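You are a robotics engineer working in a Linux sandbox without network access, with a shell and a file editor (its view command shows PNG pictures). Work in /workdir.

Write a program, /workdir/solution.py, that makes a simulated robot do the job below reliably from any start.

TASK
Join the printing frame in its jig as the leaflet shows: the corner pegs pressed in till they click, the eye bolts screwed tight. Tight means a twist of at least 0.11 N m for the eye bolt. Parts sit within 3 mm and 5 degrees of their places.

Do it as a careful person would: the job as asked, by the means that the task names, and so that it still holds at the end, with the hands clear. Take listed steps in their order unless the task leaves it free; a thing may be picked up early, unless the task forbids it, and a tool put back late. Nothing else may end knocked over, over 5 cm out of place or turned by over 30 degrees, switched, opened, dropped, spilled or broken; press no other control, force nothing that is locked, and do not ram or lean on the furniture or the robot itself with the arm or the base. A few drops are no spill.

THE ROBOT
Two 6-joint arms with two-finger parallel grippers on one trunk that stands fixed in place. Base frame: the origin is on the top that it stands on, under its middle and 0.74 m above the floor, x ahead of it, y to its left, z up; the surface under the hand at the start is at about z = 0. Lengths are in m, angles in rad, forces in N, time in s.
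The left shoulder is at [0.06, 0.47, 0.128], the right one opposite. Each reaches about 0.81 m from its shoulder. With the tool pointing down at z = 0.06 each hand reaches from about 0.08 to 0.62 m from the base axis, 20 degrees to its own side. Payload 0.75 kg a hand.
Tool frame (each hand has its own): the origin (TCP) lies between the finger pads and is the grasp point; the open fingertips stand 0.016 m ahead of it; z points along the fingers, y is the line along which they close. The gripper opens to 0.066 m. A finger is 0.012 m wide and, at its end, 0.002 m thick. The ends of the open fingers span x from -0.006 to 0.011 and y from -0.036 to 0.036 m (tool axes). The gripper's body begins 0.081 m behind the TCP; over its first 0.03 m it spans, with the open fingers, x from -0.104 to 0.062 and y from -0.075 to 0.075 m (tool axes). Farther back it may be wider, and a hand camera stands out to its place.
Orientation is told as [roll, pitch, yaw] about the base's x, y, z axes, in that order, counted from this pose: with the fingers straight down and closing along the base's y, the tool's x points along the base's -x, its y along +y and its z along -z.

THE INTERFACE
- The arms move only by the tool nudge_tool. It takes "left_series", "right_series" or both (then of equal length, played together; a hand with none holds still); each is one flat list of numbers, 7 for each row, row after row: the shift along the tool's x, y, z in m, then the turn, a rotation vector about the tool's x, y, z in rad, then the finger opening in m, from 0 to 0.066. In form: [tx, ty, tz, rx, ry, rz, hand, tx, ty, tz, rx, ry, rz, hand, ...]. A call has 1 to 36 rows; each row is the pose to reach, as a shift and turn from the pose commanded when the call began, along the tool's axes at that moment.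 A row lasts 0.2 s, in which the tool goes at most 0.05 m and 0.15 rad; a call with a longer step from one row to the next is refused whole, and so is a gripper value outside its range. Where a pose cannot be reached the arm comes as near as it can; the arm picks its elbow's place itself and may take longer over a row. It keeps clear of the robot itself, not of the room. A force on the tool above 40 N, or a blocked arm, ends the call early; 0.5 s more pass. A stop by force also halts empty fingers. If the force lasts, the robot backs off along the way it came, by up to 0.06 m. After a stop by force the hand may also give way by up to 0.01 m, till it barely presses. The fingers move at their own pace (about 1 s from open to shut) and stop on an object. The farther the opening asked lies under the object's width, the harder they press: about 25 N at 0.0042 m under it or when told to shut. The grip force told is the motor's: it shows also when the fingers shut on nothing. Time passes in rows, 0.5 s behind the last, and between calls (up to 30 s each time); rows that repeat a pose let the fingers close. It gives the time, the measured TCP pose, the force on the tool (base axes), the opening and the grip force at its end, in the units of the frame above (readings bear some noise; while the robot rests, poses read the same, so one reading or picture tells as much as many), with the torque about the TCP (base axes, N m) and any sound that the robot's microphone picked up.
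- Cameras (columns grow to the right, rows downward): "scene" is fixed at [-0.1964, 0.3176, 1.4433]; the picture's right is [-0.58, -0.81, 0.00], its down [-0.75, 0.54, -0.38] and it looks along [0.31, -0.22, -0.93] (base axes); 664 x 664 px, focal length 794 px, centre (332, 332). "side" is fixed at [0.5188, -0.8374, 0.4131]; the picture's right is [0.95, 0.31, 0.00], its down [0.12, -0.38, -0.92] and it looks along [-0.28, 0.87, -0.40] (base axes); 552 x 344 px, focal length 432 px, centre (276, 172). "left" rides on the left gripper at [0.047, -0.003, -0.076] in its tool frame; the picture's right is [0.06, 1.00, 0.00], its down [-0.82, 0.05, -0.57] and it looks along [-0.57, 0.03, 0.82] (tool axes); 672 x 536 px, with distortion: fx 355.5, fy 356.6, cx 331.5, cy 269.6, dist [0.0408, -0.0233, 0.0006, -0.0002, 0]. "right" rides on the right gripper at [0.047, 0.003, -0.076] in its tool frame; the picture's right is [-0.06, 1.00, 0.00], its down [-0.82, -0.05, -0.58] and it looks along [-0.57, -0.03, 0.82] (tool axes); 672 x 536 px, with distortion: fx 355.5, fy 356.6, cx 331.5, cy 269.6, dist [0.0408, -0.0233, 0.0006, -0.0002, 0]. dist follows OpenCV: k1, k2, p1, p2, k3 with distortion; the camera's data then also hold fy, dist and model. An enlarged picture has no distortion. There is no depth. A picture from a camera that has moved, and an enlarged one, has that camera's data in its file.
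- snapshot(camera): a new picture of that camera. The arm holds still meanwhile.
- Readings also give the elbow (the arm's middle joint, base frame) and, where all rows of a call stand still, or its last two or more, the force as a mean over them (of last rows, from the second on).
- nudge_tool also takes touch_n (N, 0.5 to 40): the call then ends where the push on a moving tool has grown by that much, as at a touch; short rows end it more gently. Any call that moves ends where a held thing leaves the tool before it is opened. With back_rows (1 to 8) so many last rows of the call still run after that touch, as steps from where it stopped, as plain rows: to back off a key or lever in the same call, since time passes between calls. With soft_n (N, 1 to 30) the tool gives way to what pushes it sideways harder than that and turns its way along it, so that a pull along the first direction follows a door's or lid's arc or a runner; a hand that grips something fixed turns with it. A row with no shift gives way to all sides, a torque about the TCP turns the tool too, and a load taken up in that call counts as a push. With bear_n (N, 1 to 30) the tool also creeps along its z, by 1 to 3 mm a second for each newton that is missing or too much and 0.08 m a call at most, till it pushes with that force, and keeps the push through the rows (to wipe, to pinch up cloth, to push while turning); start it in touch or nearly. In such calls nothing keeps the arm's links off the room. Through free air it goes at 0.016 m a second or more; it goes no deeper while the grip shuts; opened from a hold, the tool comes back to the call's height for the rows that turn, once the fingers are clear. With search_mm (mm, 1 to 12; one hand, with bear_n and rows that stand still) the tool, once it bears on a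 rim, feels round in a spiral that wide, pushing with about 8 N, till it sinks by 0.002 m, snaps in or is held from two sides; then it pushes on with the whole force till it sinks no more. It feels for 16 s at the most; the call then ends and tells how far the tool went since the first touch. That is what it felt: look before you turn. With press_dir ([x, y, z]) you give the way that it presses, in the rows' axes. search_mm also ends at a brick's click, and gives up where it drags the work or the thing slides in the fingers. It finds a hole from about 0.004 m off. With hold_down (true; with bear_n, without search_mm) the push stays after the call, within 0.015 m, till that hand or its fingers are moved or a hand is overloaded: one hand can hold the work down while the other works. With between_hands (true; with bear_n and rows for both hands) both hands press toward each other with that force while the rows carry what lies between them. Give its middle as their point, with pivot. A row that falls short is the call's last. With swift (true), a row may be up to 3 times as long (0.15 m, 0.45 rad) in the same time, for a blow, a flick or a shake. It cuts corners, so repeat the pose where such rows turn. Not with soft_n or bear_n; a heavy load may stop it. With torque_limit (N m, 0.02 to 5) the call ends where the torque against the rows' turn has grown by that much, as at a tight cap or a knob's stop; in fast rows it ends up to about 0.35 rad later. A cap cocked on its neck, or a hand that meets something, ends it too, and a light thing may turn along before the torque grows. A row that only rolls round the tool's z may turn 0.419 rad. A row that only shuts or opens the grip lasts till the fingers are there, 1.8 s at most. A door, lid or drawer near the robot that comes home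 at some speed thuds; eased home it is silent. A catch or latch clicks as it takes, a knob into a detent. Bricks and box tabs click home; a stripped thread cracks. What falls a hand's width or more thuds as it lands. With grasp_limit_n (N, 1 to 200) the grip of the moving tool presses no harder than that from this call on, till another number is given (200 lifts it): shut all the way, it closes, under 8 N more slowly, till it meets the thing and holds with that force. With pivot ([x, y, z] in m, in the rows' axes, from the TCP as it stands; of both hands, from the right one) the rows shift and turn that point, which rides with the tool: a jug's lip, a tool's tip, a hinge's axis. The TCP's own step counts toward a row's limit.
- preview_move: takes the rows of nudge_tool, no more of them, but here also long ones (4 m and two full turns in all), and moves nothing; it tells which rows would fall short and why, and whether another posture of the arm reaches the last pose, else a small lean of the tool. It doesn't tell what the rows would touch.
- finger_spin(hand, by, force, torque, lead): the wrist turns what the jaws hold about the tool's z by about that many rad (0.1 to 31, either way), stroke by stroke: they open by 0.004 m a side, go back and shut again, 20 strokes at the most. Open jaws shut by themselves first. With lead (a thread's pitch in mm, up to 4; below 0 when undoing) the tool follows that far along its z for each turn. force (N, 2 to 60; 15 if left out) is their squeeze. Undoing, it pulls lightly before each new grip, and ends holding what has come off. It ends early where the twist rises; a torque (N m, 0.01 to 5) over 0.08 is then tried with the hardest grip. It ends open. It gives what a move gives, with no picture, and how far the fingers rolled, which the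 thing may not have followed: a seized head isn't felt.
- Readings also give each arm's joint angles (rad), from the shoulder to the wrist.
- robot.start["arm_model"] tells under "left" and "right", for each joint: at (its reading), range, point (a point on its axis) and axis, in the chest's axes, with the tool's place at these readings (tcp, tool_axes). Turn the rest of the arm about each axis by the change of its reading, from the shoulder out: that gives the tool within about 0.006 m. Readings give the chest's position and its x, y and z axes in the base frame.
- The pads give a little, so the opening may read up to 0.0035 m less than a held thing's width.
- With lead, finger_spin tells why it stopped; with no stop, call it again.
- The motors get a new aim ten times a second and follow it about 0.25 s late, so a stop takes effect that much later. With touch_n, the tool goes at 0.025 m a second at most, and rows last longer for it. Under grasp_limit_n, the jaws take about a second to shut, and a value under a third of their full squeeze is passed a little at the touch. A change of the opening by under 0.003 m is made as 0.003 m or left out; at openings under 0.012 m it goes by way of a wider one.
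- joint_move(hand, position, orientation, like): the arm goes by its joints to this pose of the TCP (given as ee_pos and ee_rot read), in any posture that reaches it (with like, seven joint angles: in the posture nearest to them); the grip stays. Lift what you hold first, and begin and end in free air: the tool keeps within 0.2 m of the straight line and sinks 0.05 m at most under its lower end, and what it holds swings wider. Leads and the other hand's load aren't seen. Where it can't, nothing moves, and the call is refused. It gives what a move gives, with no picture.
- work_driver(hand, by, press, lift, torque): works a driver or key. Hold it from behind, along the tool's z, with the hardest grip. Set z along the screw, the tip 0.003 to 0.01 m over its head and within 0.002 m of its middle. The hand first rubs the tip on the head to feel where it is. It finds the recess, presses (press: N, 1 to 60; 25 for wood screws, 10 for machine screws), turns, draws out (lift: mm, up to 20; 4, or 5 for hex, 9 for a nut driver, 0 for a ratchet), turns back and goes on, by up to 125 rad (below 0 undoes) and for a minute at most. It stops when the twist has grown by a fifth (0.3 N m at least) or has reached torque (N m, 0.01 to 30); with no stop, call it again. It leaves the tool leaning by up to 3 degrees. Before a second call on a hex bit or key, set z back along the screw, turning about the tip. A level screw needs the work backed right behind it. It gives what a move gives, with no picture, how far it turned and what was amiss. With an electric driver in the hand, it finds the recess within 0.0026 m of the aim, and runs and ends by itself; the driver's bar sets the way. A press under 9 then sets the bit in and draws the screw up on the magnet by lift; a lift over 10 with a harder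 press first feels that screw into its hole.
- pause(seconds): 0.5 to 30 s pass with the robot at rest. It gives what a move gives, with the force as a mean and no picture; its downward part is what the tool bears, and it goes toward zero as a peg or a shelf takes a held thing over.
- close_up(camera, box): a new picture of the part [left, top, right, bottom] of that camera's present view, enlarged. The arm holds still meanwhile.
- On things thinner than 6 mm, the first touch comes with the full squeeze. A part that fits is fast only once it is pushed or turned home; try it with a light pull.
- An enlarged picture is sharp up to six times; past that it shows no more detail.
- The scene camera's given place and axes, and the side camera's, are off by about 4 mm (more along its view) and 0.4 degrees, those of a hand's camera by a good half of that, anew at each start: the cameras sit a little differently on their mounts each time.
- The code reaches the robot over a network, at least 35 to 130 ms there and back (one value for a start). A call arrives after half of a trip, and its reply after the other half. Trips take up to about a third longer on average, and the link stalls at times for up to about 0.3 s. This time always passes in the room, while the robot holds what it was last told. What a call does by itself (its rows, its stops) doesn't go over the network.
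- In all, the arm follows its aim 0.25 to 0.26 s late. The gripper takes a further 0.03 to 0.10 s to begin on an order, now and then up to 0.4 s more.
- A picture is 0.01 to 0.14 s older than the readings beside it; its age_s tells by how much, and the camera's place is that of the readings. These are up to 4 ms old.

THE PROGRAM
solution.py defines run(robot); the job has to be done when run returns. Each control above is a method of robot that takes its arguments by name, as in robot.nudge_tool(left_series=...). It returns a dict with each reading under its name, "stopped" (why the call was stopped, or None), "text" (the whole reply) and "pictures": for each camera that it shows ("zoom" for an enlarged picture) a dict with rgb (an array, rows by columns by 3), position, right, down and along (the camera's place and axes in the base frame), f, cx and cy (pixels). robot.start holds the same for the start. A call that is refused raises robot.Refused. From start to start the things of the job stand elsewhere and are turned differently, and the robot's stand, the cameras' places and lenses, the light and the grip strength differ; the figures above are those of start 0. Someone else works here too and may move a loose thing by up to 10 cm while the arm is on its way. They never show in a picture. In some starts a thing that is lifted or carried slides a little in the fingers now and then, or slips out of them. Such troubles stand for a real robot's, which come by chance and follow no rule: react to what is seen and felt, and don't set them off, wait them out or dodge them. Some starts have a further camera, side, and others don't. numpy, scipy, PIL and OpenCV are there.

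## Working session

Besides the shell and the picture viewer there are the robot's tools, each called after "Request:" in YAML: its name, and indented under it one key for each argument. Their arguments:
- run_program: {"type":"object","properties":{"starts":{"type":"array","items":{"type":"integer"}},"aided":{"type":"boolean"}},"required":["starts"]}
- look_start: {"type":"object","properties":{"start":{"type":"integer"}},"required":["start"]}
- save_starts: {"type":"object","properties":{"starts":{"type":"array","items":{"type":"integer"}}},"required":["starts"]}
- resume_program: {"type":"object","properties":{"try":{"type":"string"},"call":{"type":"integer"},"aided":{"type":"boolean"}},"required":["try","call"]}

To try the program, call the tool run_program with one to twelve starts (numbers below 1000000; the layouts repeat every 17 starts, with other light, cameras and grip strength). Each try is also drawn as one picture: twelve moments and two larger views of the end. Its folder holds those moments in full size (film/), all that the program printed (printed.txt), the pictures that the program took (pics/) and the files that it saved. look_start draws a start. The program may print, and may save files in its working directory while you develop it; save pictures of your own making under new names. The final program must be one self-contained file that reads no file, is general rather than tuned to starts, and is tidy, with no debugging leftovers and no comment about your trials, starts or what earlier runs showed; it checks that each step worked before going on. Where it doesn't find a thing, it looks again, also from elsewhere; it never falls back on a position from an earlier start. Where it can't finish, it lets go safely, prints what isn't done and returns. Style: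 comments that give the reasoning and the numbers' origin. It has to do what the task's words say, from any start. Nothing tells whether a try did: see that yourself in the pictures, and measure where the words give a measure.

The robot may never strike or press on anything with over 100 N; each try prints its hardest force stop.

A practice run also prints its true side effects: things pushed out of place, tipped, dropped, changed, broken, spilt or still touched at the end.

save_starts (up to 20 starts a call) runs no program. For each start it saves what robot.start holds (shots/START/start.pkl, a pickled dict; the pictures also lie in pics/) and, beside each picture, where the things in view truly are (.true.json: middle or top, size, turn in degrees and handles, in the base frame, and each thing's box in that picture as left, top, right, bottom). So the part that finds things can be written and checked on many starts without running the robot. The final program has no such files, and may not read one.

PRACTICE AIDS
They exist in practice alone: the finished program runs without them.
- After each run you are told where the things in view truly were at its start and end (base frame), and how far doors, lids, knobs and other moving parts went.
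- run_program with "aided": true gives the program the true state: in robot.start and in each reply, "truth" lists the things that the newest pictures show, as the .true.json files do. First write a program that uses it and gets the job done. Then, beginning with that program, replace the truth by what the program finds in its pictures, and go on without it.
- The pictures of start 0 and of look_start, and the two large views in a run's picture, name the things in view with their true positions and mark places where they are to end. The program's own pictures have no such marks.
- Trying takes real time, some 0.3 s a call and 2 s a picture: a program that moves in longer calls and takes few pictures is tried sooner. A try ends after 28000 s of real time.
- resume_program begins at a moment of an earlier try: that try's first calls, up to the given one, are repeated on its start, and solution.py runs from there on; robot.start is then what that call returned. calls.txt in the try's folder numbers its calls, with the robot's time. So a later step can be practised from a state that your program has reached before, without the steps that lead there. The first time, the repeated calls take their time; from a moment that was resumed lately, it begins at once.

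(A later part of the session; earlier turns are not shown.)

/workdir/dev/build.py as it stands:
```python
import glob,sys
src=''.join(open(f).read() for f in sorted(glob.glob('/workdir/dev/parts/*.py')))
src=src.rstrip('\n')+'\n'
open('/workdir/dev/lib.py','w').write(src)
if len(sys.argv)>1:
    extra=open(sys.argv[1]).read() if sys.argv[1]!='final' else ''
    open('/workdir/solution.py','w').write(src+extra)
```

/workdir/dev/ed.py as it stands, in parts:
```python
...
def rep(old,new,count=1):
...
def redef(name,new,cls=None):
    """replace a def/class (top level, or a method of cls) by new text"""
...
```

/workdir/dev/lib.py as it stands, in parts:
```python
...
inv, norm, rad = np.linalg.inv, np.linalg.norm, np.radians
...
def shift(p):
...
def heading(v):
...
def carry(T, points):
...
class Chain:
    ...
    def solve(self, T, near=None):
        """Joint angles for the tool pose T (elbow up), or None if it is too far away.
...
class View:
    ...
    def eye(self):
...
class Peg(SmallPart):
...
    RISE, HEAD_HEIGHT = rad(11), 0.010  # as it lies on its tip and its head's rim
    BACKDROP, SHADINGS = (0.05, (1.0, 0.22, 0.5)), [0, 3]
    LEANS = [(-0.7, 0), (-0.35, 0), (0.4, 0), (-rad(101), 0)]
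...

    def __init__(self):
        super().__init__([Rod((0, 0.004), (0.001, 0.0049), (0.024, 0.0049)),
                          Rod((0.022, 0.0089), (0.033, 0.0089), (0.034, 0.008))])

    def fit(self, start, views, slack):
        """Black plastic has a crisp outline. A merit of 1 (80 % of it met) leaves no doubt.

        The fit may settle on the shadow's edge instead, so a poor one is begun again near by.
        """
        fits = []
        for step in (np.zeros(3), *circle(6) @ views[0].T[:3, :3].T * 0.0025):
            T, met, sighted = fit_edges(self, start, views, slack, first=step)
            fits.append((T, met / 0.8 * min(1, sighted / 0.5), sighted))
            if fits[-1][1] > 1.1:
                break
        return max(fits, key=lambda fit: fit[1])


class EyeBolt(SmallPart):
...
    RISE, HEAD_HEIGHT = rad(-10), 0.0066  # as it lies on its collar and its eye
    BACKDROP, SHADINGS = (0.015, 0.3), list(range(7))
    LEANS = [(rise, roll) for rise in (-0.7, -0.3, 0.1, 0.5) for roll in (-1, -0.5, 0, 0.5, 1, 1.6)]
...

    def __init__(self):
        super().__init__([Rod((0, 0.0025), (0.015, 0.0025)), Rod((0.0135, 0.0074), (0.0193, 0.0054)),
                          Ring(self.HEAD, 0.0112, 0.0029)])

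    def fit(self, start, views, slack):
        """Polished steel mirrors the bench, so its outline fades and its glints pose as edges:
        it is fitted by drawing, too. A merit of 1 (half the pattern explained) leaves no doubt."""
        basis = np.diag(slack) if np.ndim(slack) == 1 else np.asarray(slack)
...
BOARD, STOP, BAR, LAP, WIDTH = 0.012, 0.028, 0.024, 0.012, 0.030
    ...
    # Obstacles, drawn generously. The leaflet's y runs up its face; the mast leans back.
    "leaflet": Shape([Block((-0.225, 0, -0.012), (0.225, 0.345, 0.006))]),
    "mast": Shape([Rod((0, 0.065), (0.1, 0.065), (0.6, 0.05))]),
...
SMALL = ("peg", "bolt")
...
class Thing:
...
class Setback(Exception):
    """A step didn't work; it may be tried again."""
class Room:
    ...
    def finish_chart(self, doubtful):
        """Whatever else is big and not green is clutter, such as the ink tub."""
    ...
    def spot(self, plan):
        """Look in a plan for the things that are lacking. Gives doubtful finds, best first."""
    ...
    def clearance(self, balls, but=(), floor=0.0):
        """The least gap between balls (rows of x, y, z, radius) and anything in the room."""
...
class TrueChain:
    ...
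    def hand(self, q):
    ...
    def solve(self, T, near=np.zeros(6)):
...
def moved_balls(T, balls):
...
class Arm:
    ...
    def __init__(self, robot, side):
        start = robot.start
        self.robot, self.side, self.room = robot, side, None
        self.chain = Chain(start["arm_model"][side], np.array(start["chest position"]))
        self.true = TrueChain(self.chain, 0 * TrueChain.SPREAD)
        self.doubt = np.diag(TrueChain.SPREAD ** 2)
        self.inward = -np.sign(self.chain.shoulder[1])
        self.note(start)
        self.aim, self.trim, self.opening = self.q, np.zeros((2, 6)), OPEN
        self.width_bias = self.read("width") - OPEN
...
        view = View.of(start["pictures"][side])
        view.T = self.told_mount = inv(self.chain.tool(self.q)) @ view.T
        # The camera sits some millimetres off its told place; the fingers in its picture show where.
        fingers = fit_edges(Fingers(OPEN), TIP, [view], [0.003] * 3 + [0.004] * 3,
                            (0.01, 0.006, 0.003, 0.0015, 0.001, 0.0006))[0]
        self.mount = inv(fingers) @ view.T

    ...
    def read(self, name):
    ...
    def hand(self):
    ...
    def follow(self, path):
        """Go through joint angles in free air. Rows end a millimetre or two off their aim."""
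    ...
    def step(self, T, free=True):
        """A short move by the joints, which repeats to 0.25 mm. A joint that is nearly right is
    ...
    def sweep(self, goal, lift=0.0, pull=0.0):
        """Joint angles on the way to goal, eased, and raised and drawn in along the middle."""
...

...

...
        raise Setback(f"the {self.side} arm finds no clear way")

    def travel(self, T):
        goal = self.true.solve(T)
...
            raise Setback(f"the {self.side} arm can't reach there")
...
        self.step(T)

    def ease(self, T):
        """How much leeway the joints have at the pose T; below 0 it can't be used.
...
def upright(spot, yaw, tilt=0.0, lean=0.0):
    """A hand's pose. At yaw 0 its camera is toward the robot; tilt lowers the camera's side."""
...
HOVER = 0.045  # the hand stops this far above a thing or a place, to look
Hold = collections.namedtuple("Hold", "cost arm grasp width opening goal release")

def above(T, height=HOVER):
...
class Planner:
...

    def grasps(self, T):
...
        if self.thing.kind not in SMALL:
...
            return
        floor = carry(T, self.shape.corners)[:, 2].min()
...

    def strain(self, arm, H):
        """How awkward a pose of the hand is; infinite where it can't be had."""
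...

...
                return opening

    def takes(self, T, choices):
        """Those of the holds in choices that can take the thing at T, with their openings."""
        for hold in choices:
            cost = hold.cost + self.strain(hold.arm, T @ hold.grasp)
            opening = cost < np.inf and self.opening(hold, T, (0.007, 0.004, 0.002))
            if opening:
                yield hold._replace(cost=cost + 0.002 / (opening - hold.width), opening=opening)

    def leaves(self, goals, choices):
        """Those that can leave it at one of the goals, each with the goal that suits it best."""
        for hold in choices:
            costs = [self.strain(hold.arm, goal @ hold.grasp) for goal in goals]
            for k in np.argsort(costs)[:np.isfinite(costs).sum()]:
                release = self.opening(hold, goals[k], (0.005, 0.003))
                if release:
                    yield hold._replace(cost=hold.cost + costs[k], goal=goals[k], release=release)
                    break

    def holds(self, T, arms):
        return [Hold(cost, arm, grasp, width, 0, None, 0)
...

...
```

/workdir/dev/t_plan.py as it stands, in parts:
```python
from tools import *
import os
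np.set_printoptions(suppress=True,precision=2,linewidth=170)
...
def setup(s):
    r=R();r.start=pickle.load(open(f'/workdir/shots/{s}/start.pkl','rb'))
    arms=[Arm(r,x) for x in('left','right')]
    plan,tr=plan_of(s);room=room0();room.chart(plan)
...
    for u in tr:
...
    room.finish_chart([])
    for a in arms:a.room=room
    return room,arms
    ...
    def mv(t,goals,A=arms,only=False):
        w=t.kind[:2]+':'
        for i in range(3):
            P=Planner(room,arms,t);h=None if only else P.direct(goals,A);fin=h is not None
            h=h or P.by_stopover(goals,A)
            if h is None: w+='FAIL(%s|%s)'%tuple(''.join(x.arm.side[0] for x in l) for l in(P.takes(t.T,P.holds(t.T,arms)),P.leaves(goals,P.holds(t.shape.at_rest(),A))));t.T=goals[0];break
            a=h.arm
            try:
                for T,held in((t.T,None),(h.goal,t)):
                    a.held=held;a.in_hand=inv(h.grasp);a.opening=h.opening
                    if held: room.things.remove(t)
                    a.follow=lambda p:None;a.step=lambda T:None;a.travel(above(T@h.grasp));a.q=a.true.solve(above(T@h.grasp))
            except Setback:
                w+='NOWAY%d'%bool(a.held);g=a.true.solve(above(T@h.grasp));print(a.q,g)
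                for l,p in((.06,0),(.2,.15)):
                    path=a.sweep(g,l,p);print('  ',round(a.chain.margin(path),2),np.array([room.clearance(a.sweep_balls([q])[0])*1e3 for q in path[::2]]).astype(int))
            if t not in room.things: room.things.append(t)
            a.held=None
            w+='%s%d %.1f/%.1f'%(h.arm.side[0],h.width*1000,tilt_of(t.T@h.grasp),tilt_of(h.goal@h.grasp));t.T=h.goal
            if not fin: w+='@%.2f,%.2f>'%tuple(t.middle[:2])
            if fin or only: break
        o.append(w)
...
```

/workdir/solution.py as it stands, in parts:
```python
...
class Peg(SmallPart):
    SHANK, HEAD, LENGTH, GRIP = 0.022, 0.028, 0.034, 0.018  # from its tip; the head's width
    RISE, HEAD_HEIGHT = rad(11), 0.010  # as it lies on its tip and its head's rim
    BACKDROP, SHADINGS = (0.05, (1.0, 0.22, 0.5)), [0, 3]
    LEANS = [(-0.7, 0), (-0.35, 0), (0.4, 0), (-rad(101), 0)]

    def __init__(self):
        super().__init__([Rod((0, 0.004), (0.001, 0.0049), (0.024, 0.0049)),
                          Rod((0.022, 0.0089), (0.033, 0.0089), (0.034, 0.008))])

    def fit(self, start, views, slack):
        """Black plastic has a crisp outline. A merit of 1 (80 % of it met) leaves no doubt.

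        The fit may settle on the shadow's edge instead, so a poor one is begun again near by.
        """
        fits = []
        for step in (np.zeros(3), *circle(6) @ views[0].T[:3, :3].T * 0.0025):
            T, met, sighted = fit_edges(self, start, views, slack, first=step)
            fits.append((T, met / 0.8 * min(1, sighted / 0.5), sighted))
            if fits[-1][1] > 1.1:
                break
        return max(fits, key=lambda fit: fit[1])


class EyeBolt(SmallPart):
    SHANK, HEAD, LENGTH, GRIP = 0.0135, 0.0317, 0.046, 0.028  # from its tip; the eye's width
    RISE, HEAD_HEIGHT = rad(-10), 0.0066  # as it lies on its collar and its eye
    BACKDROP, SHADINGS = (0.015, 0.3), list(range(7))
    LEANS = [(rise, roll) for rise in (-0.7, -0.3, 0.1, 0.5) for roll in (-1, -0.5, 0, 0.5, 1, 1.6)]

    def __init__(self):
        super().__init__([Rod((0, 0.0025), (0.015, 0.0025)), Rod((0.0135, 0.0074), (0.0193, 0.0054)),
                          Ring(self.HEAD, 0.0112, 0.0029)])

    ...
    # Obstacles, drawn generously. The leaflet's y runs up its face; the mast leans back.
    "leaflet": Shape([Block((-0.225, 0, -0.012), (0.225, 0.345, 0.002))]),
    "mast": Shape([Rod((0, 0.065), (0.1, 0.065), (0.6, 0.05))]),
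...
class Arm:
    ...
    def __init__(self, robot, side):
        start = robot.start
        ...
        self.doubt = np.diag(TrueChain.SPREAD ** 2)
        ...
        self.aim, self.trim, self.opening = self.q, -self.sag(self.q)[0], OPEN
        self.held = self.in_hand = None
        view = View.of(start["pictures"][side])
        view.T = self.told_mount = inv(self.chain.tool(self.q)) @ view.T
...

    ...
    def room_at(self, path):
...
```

View /tmp/a.png

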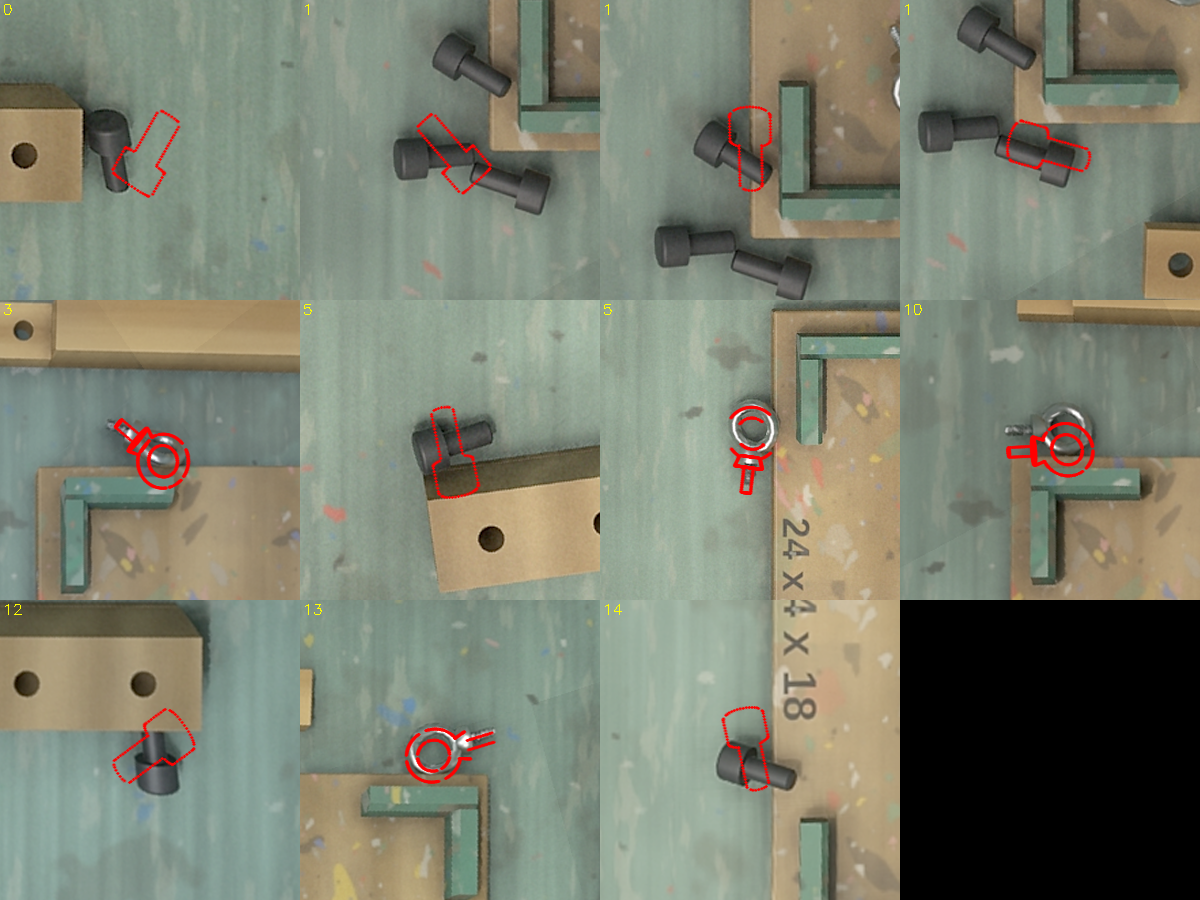

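```bash
cd /workdir/dev; ./py - <<'E'
from ed import *
rep('''    ASKEW, TILTS = (0,), (0, 0.3, -0.3, 0.55, -0.45, -0.55, -0.65)  # how a hand may take it
''','''    # How a hand may take it: its tilts, and (where on the axis, turned by, width, cost). Beside a
    # wall, only the shank or the two ends can be got at.
    TILTS = (0, 0.3, -0.3, 0.55, -0.45, -0.55, -0.65)
    SITES = [(HEAD, 0, 0.018, 0), (0.012, 0, 0.01, 1), (0.017, np.pi / 2, 0.035, 1.5)]
''')
rep('''    ASKEW, TILTS = (0, 0.4, -0.4, 0.8, -0.8), (0, 0.3, -0.3, 0.55, -0.55, -0.7, -0.75)
''','''    TILTS = (0, 0.3, -0.3, 0.55, -0.55, -0.7, -0.75)
    SITES = [(HEAD, 0, 0.028, 0), (HEAD, 0.6, 0.028, 0.8), (HEAD, -0.6, 0.028, 0.8), (0.006, 0, 0.005, 1)]
''')
rep("SHANK, HEAD, LENGTH, GRIP = 0.022, 0.028, 0.034, 0.018  # from its tip; the head's width","SHANK, HEAD, LENGTH = 0.022, 0.028, 0.034  # from its tip")
rep("SHANK, HEAD, LENGTH, GRIP = 0.0135, 0.0317, 0.046, 0.028  # from its tip; the eye's width","SHANK, HEAD, LENGTH = 0.0135, 0.0317, 0.046  # from its tip")
rep("    GRIP = 0.03  # the width at which it is held\n","")
rep('"cost arm grasp opening goal release"','"cost arm grasp width opening goal release"')
redef('grasps','''
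    def grasps(self, T):
        """(cost, grasp, width) for the thing resting at T."""
        if self.thing.kind not in SMALL:
            for along, yaw, tilt in itertools.product((0, 0.02, -0.02, 0.04, -0.04), (0, np.pi),
                                                      (0, 0.25, -0.25, 0.5, -0.5)):
                yield 12 * abs(along), upright((along, 0, 0.009), yaw, tilt), WIDTH
            return
        floor = carry(T, self.shape.corners)[:, 2].min()
        turns = rad(range(0, 360, 30 if abs(T[2, 2]) > 0.9 else 180))
        for (along, askew, width, cost), yaw, tilt in itertools.product(self.shape.SITES, turns, self.shape.TILTS):
            H = upright(carry(T, Z * along), heading(T[:3, 2]) + askew + yaw, tilt)
            # The fingertips pass its axis as far as their lower corner allows, or just barely.
            depth = (H[2, 3] - floor - 0.0018 - 0.005 * abs(np.sin(tilt))) / np.cos(tilt)
            yield cost, inv(T) @ H @ shift(Z * min(depth, 0.002 if askew > 1 else 0.005)), width
            if depth > 0.003 and abs(tilt) < 0.4:
                yield cost + 1, inv(T) @ H @ shift(Z * 0.001), width
''','Planner')
rep('''    def opening(self, arm, H, gaps):
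        """The widest opening that has room at H, of those that leave these gaps a side; or None."""
        for opening in self.shape.GRIP + 2 * np.array(gaps):
            balls = np.vstack([arm.balls(arm.true.solve(T), opening) for T in (H, above(H))])
            if self.room.clearance(balls, [self.thing]) > 0.001:
                return opening
''','''    def opening(self, hold, T, gaps):
        """The widest opening that has room at T, of those that leave these gaps a side; or None."""
        for opening in hold.width + 2 * np.array(gaps):
            low, high = (hold.arm.balls(hold.arm.true.solve(at @ hold.grasp), opening) for at in (T, above(T)))
            if self.room.clearance(np.vstack([low, high + (0, 0, 0, 0.004)]), [self.thing]) > 0.001:
                return opening
''')
rep("self.opening(hold.arm, T @ hold.grasp, (0.007","self.opening(hold, T, (0.007")
rep("(opening - self.shape.GRIP)","(opening - hold.width)")
rep("self.opening(hold.arm, goals[k] @ hold.grasp, (0.005","self.opening(hold, goals[k], (0.005")
rep("[Hold(cost, arm, grasp, 0, None, 0) for cost, grasp in self.grasps(T) for arm in arms]","[Hold(cost, arm, grasp, width, 0, None, 0)\n                for cost, grasp, width in self.grasps(T) for arm in arms]")
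rep("(0.225, 0.345, 0.002)","(0.225, 0.345, 0.006)")
redef('room_at','''
    def sweep_balls(self, path):
        """For each point of the path, the balls of the arm and of what it holds."""
        load = self.held.shape.balls if self.held else np.zeros((0, 4))
        return np.array([np.vstack([self.balls(q), moved_balls(self.true.hand(q) @ self.in_hand, load)])
                         for q in path])
''','Arm')
rep("        self.held = self.in_hand = None\n","        self.held, self.in_hand = None, np.eye(4)\n")
redef('travel','''
    def route(self, goal):
        """The lowest path to those joint angles that keeps 15 mm from everything, less near its
        ends; failing that, one that keeps 5 mm."""
        ways = sorted(itertools.product((0.02, 0.06, 0.12, 0.2, 0.35), (0, 0.15, -0.15, 0.35, -0.35, 0.6)),
                      key=lambda way: 4 * way[0] + abs(way[1]))
        tight = min(0, self.room.clearance(self.sweep_balls([self.q])[0]) - 0.001)
        for margin, (lift, pull) in itertools.product((0.015, 0.005), ways):
            path = np.vstack([self.q, self.sweep(goal, lift, pull)])
            balls = self.sweep_balls([path[-1], *path, *(path[1:] + path[:-1]) / 2])
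            ahead, behind = (norm(balls[..., :3] - end[:, :3], axis=-1) for end in balls[:2])
            balls[..., 3] += np.minimum(margin, np.minimum(ahead / 8, tight + behind / 8))
            if self.chain.margin(path) > 0.02 and self.room.clearance(balls.reshape(-1, 4)) > 0:
                return path[1:]
        raise Setback(f"the {self.side} arm finds no clear way")

    def travel(self, T):
        goal = self.true.solve(T)
        if goal is None:
            raise Setback(f"the {self.side} arm can't reach there")
        self.follow(self.route(goal))
        self.step(T)
''','Arm')
s=open('t_plan.py').read()
a=s.index("    for t in tr:");b=s.index("    for a in arms:a.room")
s=s[:a]+"""    f=f'/workdir/data/things{s}.pkl'
    if not os.path.exists(f):
        d=room.spot(plan);pickle.dump([(t.kind,t.T,t.merit) for t in room.things+d],open(f,'wb'))
    room.things=[];found=[Thing(*x) for x in pickle.load(open(f,'rb'))]
    for u in tr:
        c=[t for t in found if t.kind==u.kind and norm(t.middle-u.middle)<.025 and t not in room.things]
        if not c: print(s,'missing',u.kind,u.middle)
        room.things.append(min(c,key=lambda t:norm(t.middle-u.middle)) if c else u)
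    for t in found:
        if t not in room.things or t.merit<1: print(s,'false' if t not in room.things else 'weak',t.kind,t.middle,'%.2f'%t.merit)
    room.finish_chart([])
"""+s[b:]
s=s.replace("from tools import *","from tools import *\nimport os").replace("a.room_at([q])","room.clearance(a.sweep_balls([q])[0])")
s=s.replace("w+='%s%.1f/%.1f'%(h.arm.side[0],","w+='%s%d %.1f/%.1f'%(h.arm.side[0],h.width*1000,")
open('t_plan.py','w').write(s)
E
./py build.py; (./py t_plan.py 0 1 2 3 4 5 6 7 & ./py t_plan.py 8 9 10 11 12 13 14; wait)
```

```text
0 [0.27 0.1 ] da:l30 0.0/0.0 pa:l30 0.0/0.0 sh:r30 0.3/0.3@0.11,-0.03>l30 0.3/0.2 sh:r30 0.0/0.0 pe:r10 0.3/0.3@0.34,-0.14>l18 0.6/0.8 pe:r18 0.7/0.7 pe:r18 0.6/0.8 pe:r18 0.5/0.9 bo:l28 0.3/0.3@0.33,0.52>l28 0.8/1.0 0.81 bo:l28 0.8/1.0 0.57 9s
8 false peg [-0.05 -0.24  0.01] 0.75
8 [ 0.33 -0.01] bo:l28 0.0/0.0@0.34,0.17> da:l30 0.2/0.2 pa:l30 0.0/0.0 sh:r30 0.0/0.0@0.13,-0.03>l30 0.0/0.0 sh:r30 0.0/0.0 pe:r18 0.6/0.8 pe:r18 0.0/0.0@0.24,-0.32>r18 0.6/0.7 pe:r18 0.7/0.7 pe:r18 0.6/0.8 bo:l28 0.0/0.0@0.38,0.43>l28 0.8/1.0 0.27 bo:l28 0.0/0.0@0.19,0.18>r28 0.7/1.0 0.37 14s
9 [ 0.28 -0.04] da:l30 0.2/0.2 pa:l30 0.0/0.0 sh:r30 0.2/0.3 sh:r30 0.0/0.0 pe:r18 0.5/0.9 pe:r18 0.7/0.7 pe:r18 0.6/0.7 pe:r18 0.6/0.8 bo:l28 0.3/0.3@0.18,0.30>l28 0.8/1.0 0.30 bo:l28 0.0/0.0@0.29,0.16>r28 0.7/1.0 0.70 7s
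1 weak peg [ 0.21 -0.11  0.01] 0.67
1 false peg [0.13 0.23 0.02] 0.65
1 [ 0.33 -0.  ] bo:r28 0.0/0.0@0.16,-0.07> da:l30 0.2/0.3 pa:l30 0.0/0.0 sh:r30 0.0/0.0@0.13,-0.03>l30 0.0/0.0 sh:r30 0.0/0.0 pe:r18 0.7/0.8 pe:r18 0.3/1.0 pe:r18 0.3/0.3@0.18,-0.13>r18 0.6/0.8 pe:r18 0.6/0.7 bo:l28 0.0/0.0@0.29,0.44>l28 0.8/1.0 0.36 bo:l28 0.0/0.0@0.15,-0.06>r28 0.7/1.0 0.37 14s
10 weak peg [ 0.29 -0.18  0.01] 0.91
10 false peg [ 0.59 -0.59  0.01] 0.62
10 false peg [-0.   -0.75  0.01] 0.60
10 [0.29 0.01] bo:l28 0.0/0.0@0.43,0.17> bo:l5 0.0/0.0@0.20,0.20> da:l30 0.0/0.0 pa:l30 0.0/0.0 sh:r30 0.0/0.0@0.11,-0.04>l30 0.2/0.2 sh:r30 0.0/0.0 pe:r18 0.6/0.9 pe:r18 0.7/0.8 pe:r18 0.5/1.0 pe:r18 0.3/0.3@0.34,-0.16>r18 0.6/0.8 bo:l28 0.8/1.0 0.57 bo:l28 0.0/0.0@0.13,0.21>r28 0.7/1.0 0.51 11s
11 [0.34 0.09] bo:l28 0.0/0.0@0.18,0.13> da:l30 0.0/0.0 pa:l30 0.0/0.0 sh:l30 0.0/0.0 sh:r30 0.0/0.0 pe:r18 0.5/0.9 pe:r18 0.3/1.1 pe:r18 0.6/0.8 pe:r18 0.3/1.0 bo:l28 0.0/0.0@0.28,0.40>l28 0.8/1.0 0.68 bo:l28 0.0/0.0@0.19,0.14>l28 0.7/0.9 0.21 9s
2 missing peg [ 0.33 -0.29  0.01]
2 missing bolt [0.32 0.1  0.02]
2 false bolt [ 0.33 -0.28  0.01] 1.21
2 false bolt [ 0.12 -0.33  0.01] 0.80
2 false bolt [ 0.71 -0.37  0.01] 0.80
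2 false bolt [ 0.22 -0.23  0.01] 0.79
2 false bolt [ 0.03 -0.75  0.01] 0.72
2 [ 0.28 -0.05] bo:l5 0.0/0.0@0.38,0.13> da:l30 0.2/0.2 pa:l30 0.0/0.0 sh:r30 0.2/0.2 sh:r30 0.2/0.2 pe:r18 0.6/0.8 pe:r18 0.6/0.9 pe:r18 0.6/0.9 pe:r18 0.6/0.7 bo:l28 0.7/1.0 0.21 bo:l28 0.0/0.0@0.31,0.14>l28 0.0/0.0@0.31,0.14>l28 0.0/0.0@0.31,0.14> 0.70 10s
12 missing dark bar [0.28 0.37 0.01]
12 [0.29 0.05] bo:l28 0.0/0.0@0.22,0.23> da:l30 0.0/0.0 pa:l30 0.0/0.0 sh:r30 0.0/0.0@0.27,-0.01>l30 0.0/0.0 sh:r30 0.0/0.0 pe:r18 0.7/0.7 pe:r18 0.7/0.7 pe:r18 0.6/0.8 pe:r18 0.6/0.7 bo:l28 0.0/0.0@0.34,0.53>l28 0.8/1.0 0.70 bo:l28 0.8/1.0 0.18 8s
13 [0.28 0.05] bo:l5 0.0/0.0@0.36,0.23> bo:l5 0.0/0.0@0.13,0.16> da:l30 0.0/0.0 pa:l30 0.0/0.0 sh:r30 0.0/0.0@0.13,-0.05>l30 0.0/0.0 sh:r30 0.2/0.2 pe:r18 0.7/0.7 pe:r18 0.6/0.7 pe:r18 0.0/0.0@0.26,-0.27>r18 0.6/0.7 pe:r18 0.6/0.9 bo:l28 0.8/1.0 0.71 bo:l28 0.8/1.0 0.23 9s
14 [0.34 0.09] da:l30 0.0/0.0 pa:l30 0.0/0.0 sh:r30 0.0/0.0@0.15,-0.03>l30 0.0/0.0 sh:r30 0.0/0.0 pe:r18 0.0/0.0@0.42,-0.10>l18 0.6/0.8 pe:l18 0.0/0.6@0.18,0.03>l18 0.6/0.7 pe:r18 0.0/0.0@0.19,-0.30>r18 0.7/0.7 pe:l18 0.7/0.7 bo:l28 0.8/0.9 0.67 bo:l28 0.7/1.0 0.20 11s
3 false bolt [-0.02 -0.7   0.01] 1.18
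3 false bolt [ 0.38 -0.69  0.  ] 0.98
3 false bolt [-0.   -0.66  0.01] 0.97
3 weak bolt [0.28 0.16 0.  ] 0.91
3 false bolt [-0.05  0.41  0.01] 0.80
3 false bolt [ 0.   -0.61  0.01] 0.69
3 [0.33 0.  ] bo:l5 0.0/0.0@0.20,0.17> bo:r28 0.0/0.0@0.16,-0.03> da:l30 0.2/0.3 pa:l30 0.0/0.0 sh:r30 0.2/0.2@0.11,-0.03>l30 0.0/0.0 sh:r30 0.0/0.0 pe:r18 0.6/0.8 pe:r18 0.6/0.9 pe:r18 0.0/0.1@0.32,-0.43>r18 0.6/0.7 pe:r18 0.3/1.0 bo:l28 0.7/0.7 0.36 bo:l28 0.0/0.0@0.18,-0.02>r28 0.8/1.0 0.31 12s
4 weak peg [ 0.32 -0.33  0.  ] 0.99
4 weak peg [ 0.28 -0.57  0.01] 0.93
4 false peg [ 0.47 -0.32  0.01] 0.74
4 false bolt [-0.   -0.68  0.01] 0.66
4 false bolt [ 0.45 -0.18  0.02] 0.62
4 [ 0.34 -0.1 ] bo:l28 0.3/0.3@0.43,0.12> da:l30 0.5/0.5 pa:l30 0.2/0.3 sh:r30 0.0/0.0 sh:r30 0.0/0.0 pe:r18 0.0/0.1@0.40,-0.34>r18 0.6/0.7 pe:r35 0.0/0.0@0.29,-0.42>r18 0.6/0.7 pe:r18 0.4/0.9 pe:r18 0.5/0.7 bo:l28 0.0/0.0@0.35,0.12>r28 0.7/1.0 0.30 bo:l28 0.0/0.0@0.37,0.10>r28 0.7/0.6 0.70 13s
5 false bolt [-0.04 -0.32  0.01] 0.69
5 false bolt [-0.05 -0.39  0.01] 0.65
5 [0.34 0.11] bo:l28 0.0/0.0@0.49,0.19> bo:FAIL(|ll) da:l30 0.0/0.0 pa:l30 0.0/0.0 sh:l30 0.3/0.2 sh:r30 0.0/0.0 pe:l10 0.0/0.0@0.18,0.05>l18 0.6/0.7 pe:r18 0.6/0.7 pe:r35 0.0/0.0@0.12,-0.17>r18 0.6/0.7 pe:r18 0.0/0.0@0.37,-0.32>r18 0.7/0.7 bo:l28 0.0/0.0 0.72 bo:l28 0.7/1.0 0.35 19s
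6 missing dark bar [0.26 0.28 0.01]
6 [ 0.34 -0.  ] da:l30 0.3/0.3 pa:l30 0.0/0.0 sh:r30 0.0/0.0@0.11,-0.05>l30 0.0/0.0 sh:r30 0.0/0.0 pe:r18 0.6/0.7 pe:r18 0.7/0.7 pe:r18 0.6/0.7 pe:r18 0.3/0.3@0.40,-0.18>r18 0.7/0.7 bo:l28 0.8/1.1 0.22 bo:l28 0.0/0.0@0.21,0.18>r28 0.7/1.0 0.27 10s
7 [0.33 0.01] bo:l28 0.3/0.3@0.41,0.20> da:l30 0.2/0.3 pa:l30 0.0/0.0 sh:r30 0.0/0.0@0.11,-0.05>l30 0.0/0.0 sh:r30 0.0/0.0 pe:r18 0.5/1.0 pe:r18 0.6/0.8 pe:r18 0.7/0.7 pe:r18 0.6/0.8 bo:l28 0.0/0.0@0.43,0.44>l28 0.8/1.0 0.39 bo:l28 0.0/0.0@0.17,0.20>r28 0.8/1.0 0.31 10s
```

```bash
cd /workdir; ls; ls dev dev/parts; wc -l dev/parts/*; cat dev/build.py dev/ed.py dev/py
```

```text
data
dev
pics
runs
shots
solution.py
start0
dev:
__pycache__
build.py
ed.py
kin0.py
lib.py
mont.py
parts
py
surv0.py
t_cache.py
t_close.py
t_dims.py
t_find.py
t_fing.py
t_fing2.py
t_glint.py
t_level.py
t_loc.py
t_map.py
t_mod.py
t_plan.py
t_small.py
tools.py
x_bars.py
x_dith.py
x_id.py

dev/parts:
a_head.py
b_geom.py
c_vision.py
d_shapes.py
e_find.py
f_locate.py
g_room.py
h_arm.py
i_look.py
j_plan.py
   12 dev/parts/a_head.py
  123 dev/parts/b_geom.py
  167 dev/parts/c_vision.py
  425 dev/parts/d_shapes.py
  181 dev/parts/e_find.py
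   87 dev/parts/f_locate.py
   90 dev/parts/g_room.py
  269 dev/parts/h_arm.py
   61 dev/parts/i_look.py
  132 dev/parts/j_plan.py
 1547 total
import glob,sys
src=''.join(open(f).read() for f in sorted(glob.glob('/workdir/dev/parts/*.py')))
src=src.rstrip('\n')+'\n'
open('/workdir/dev/lib.py','w').write(src)
if len(sys.argv)>1:
    extra=open(sys.argv[1]).read() if sys.argv[1]!='final' else ''
    open('/workdir/solution.py','w').write(src+extra)
import glob,re
def rep(old,new,count=1):
    hits=[f for f in glob.glob('/workdir/dev/parts/*.py') if old in open(f).read()]
    assert len(hits)==1,(hits,old[:80])
    s=open(hits[0]).read();assert count==0 or s.count(old)==count,(s.count(old),old[:80])
    open(hits[0],'w').write(s.replace(old,new))
def redef(name,new,cls=None):
    """replace a def/class (top level, or a method of cls) by new text"""
    for f in glob.glob('/workdir/dev/parts/*.py'):
        s=open(f).read();start=0
        if cls:
            m=re.search(r'^class %s\b'%cls,s,re.M)
            if not m: continue
            start=m.start()
        ind='    ' if cls else ''
        m=re.compile(r'^(%s@\w+\n)?%s(def|class) %s\b'%(ind,ind,name),re.M).search(s,start)
        if not m: continue
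        e=re.compile(r'\n+(?=^ {0,%d}[^ \n])|\n*\Z'%len(ind),re.M).search(s,m.end())
        new=new.strip('\n')
        open(f,'w').write(s[:m.start()]+new+s[e.start():] if new else s[:m.start()]+s[e.end():]);return
    raise KeyError(name)
#!/bin/bash
cd /workdir/dev; PYTHONPATH=$PYTHONPATH:/workdir/dev OMP_NUM_THREADS=1 OPENBLAS_NUM_THREADS=1 exec python3 "$@"
```

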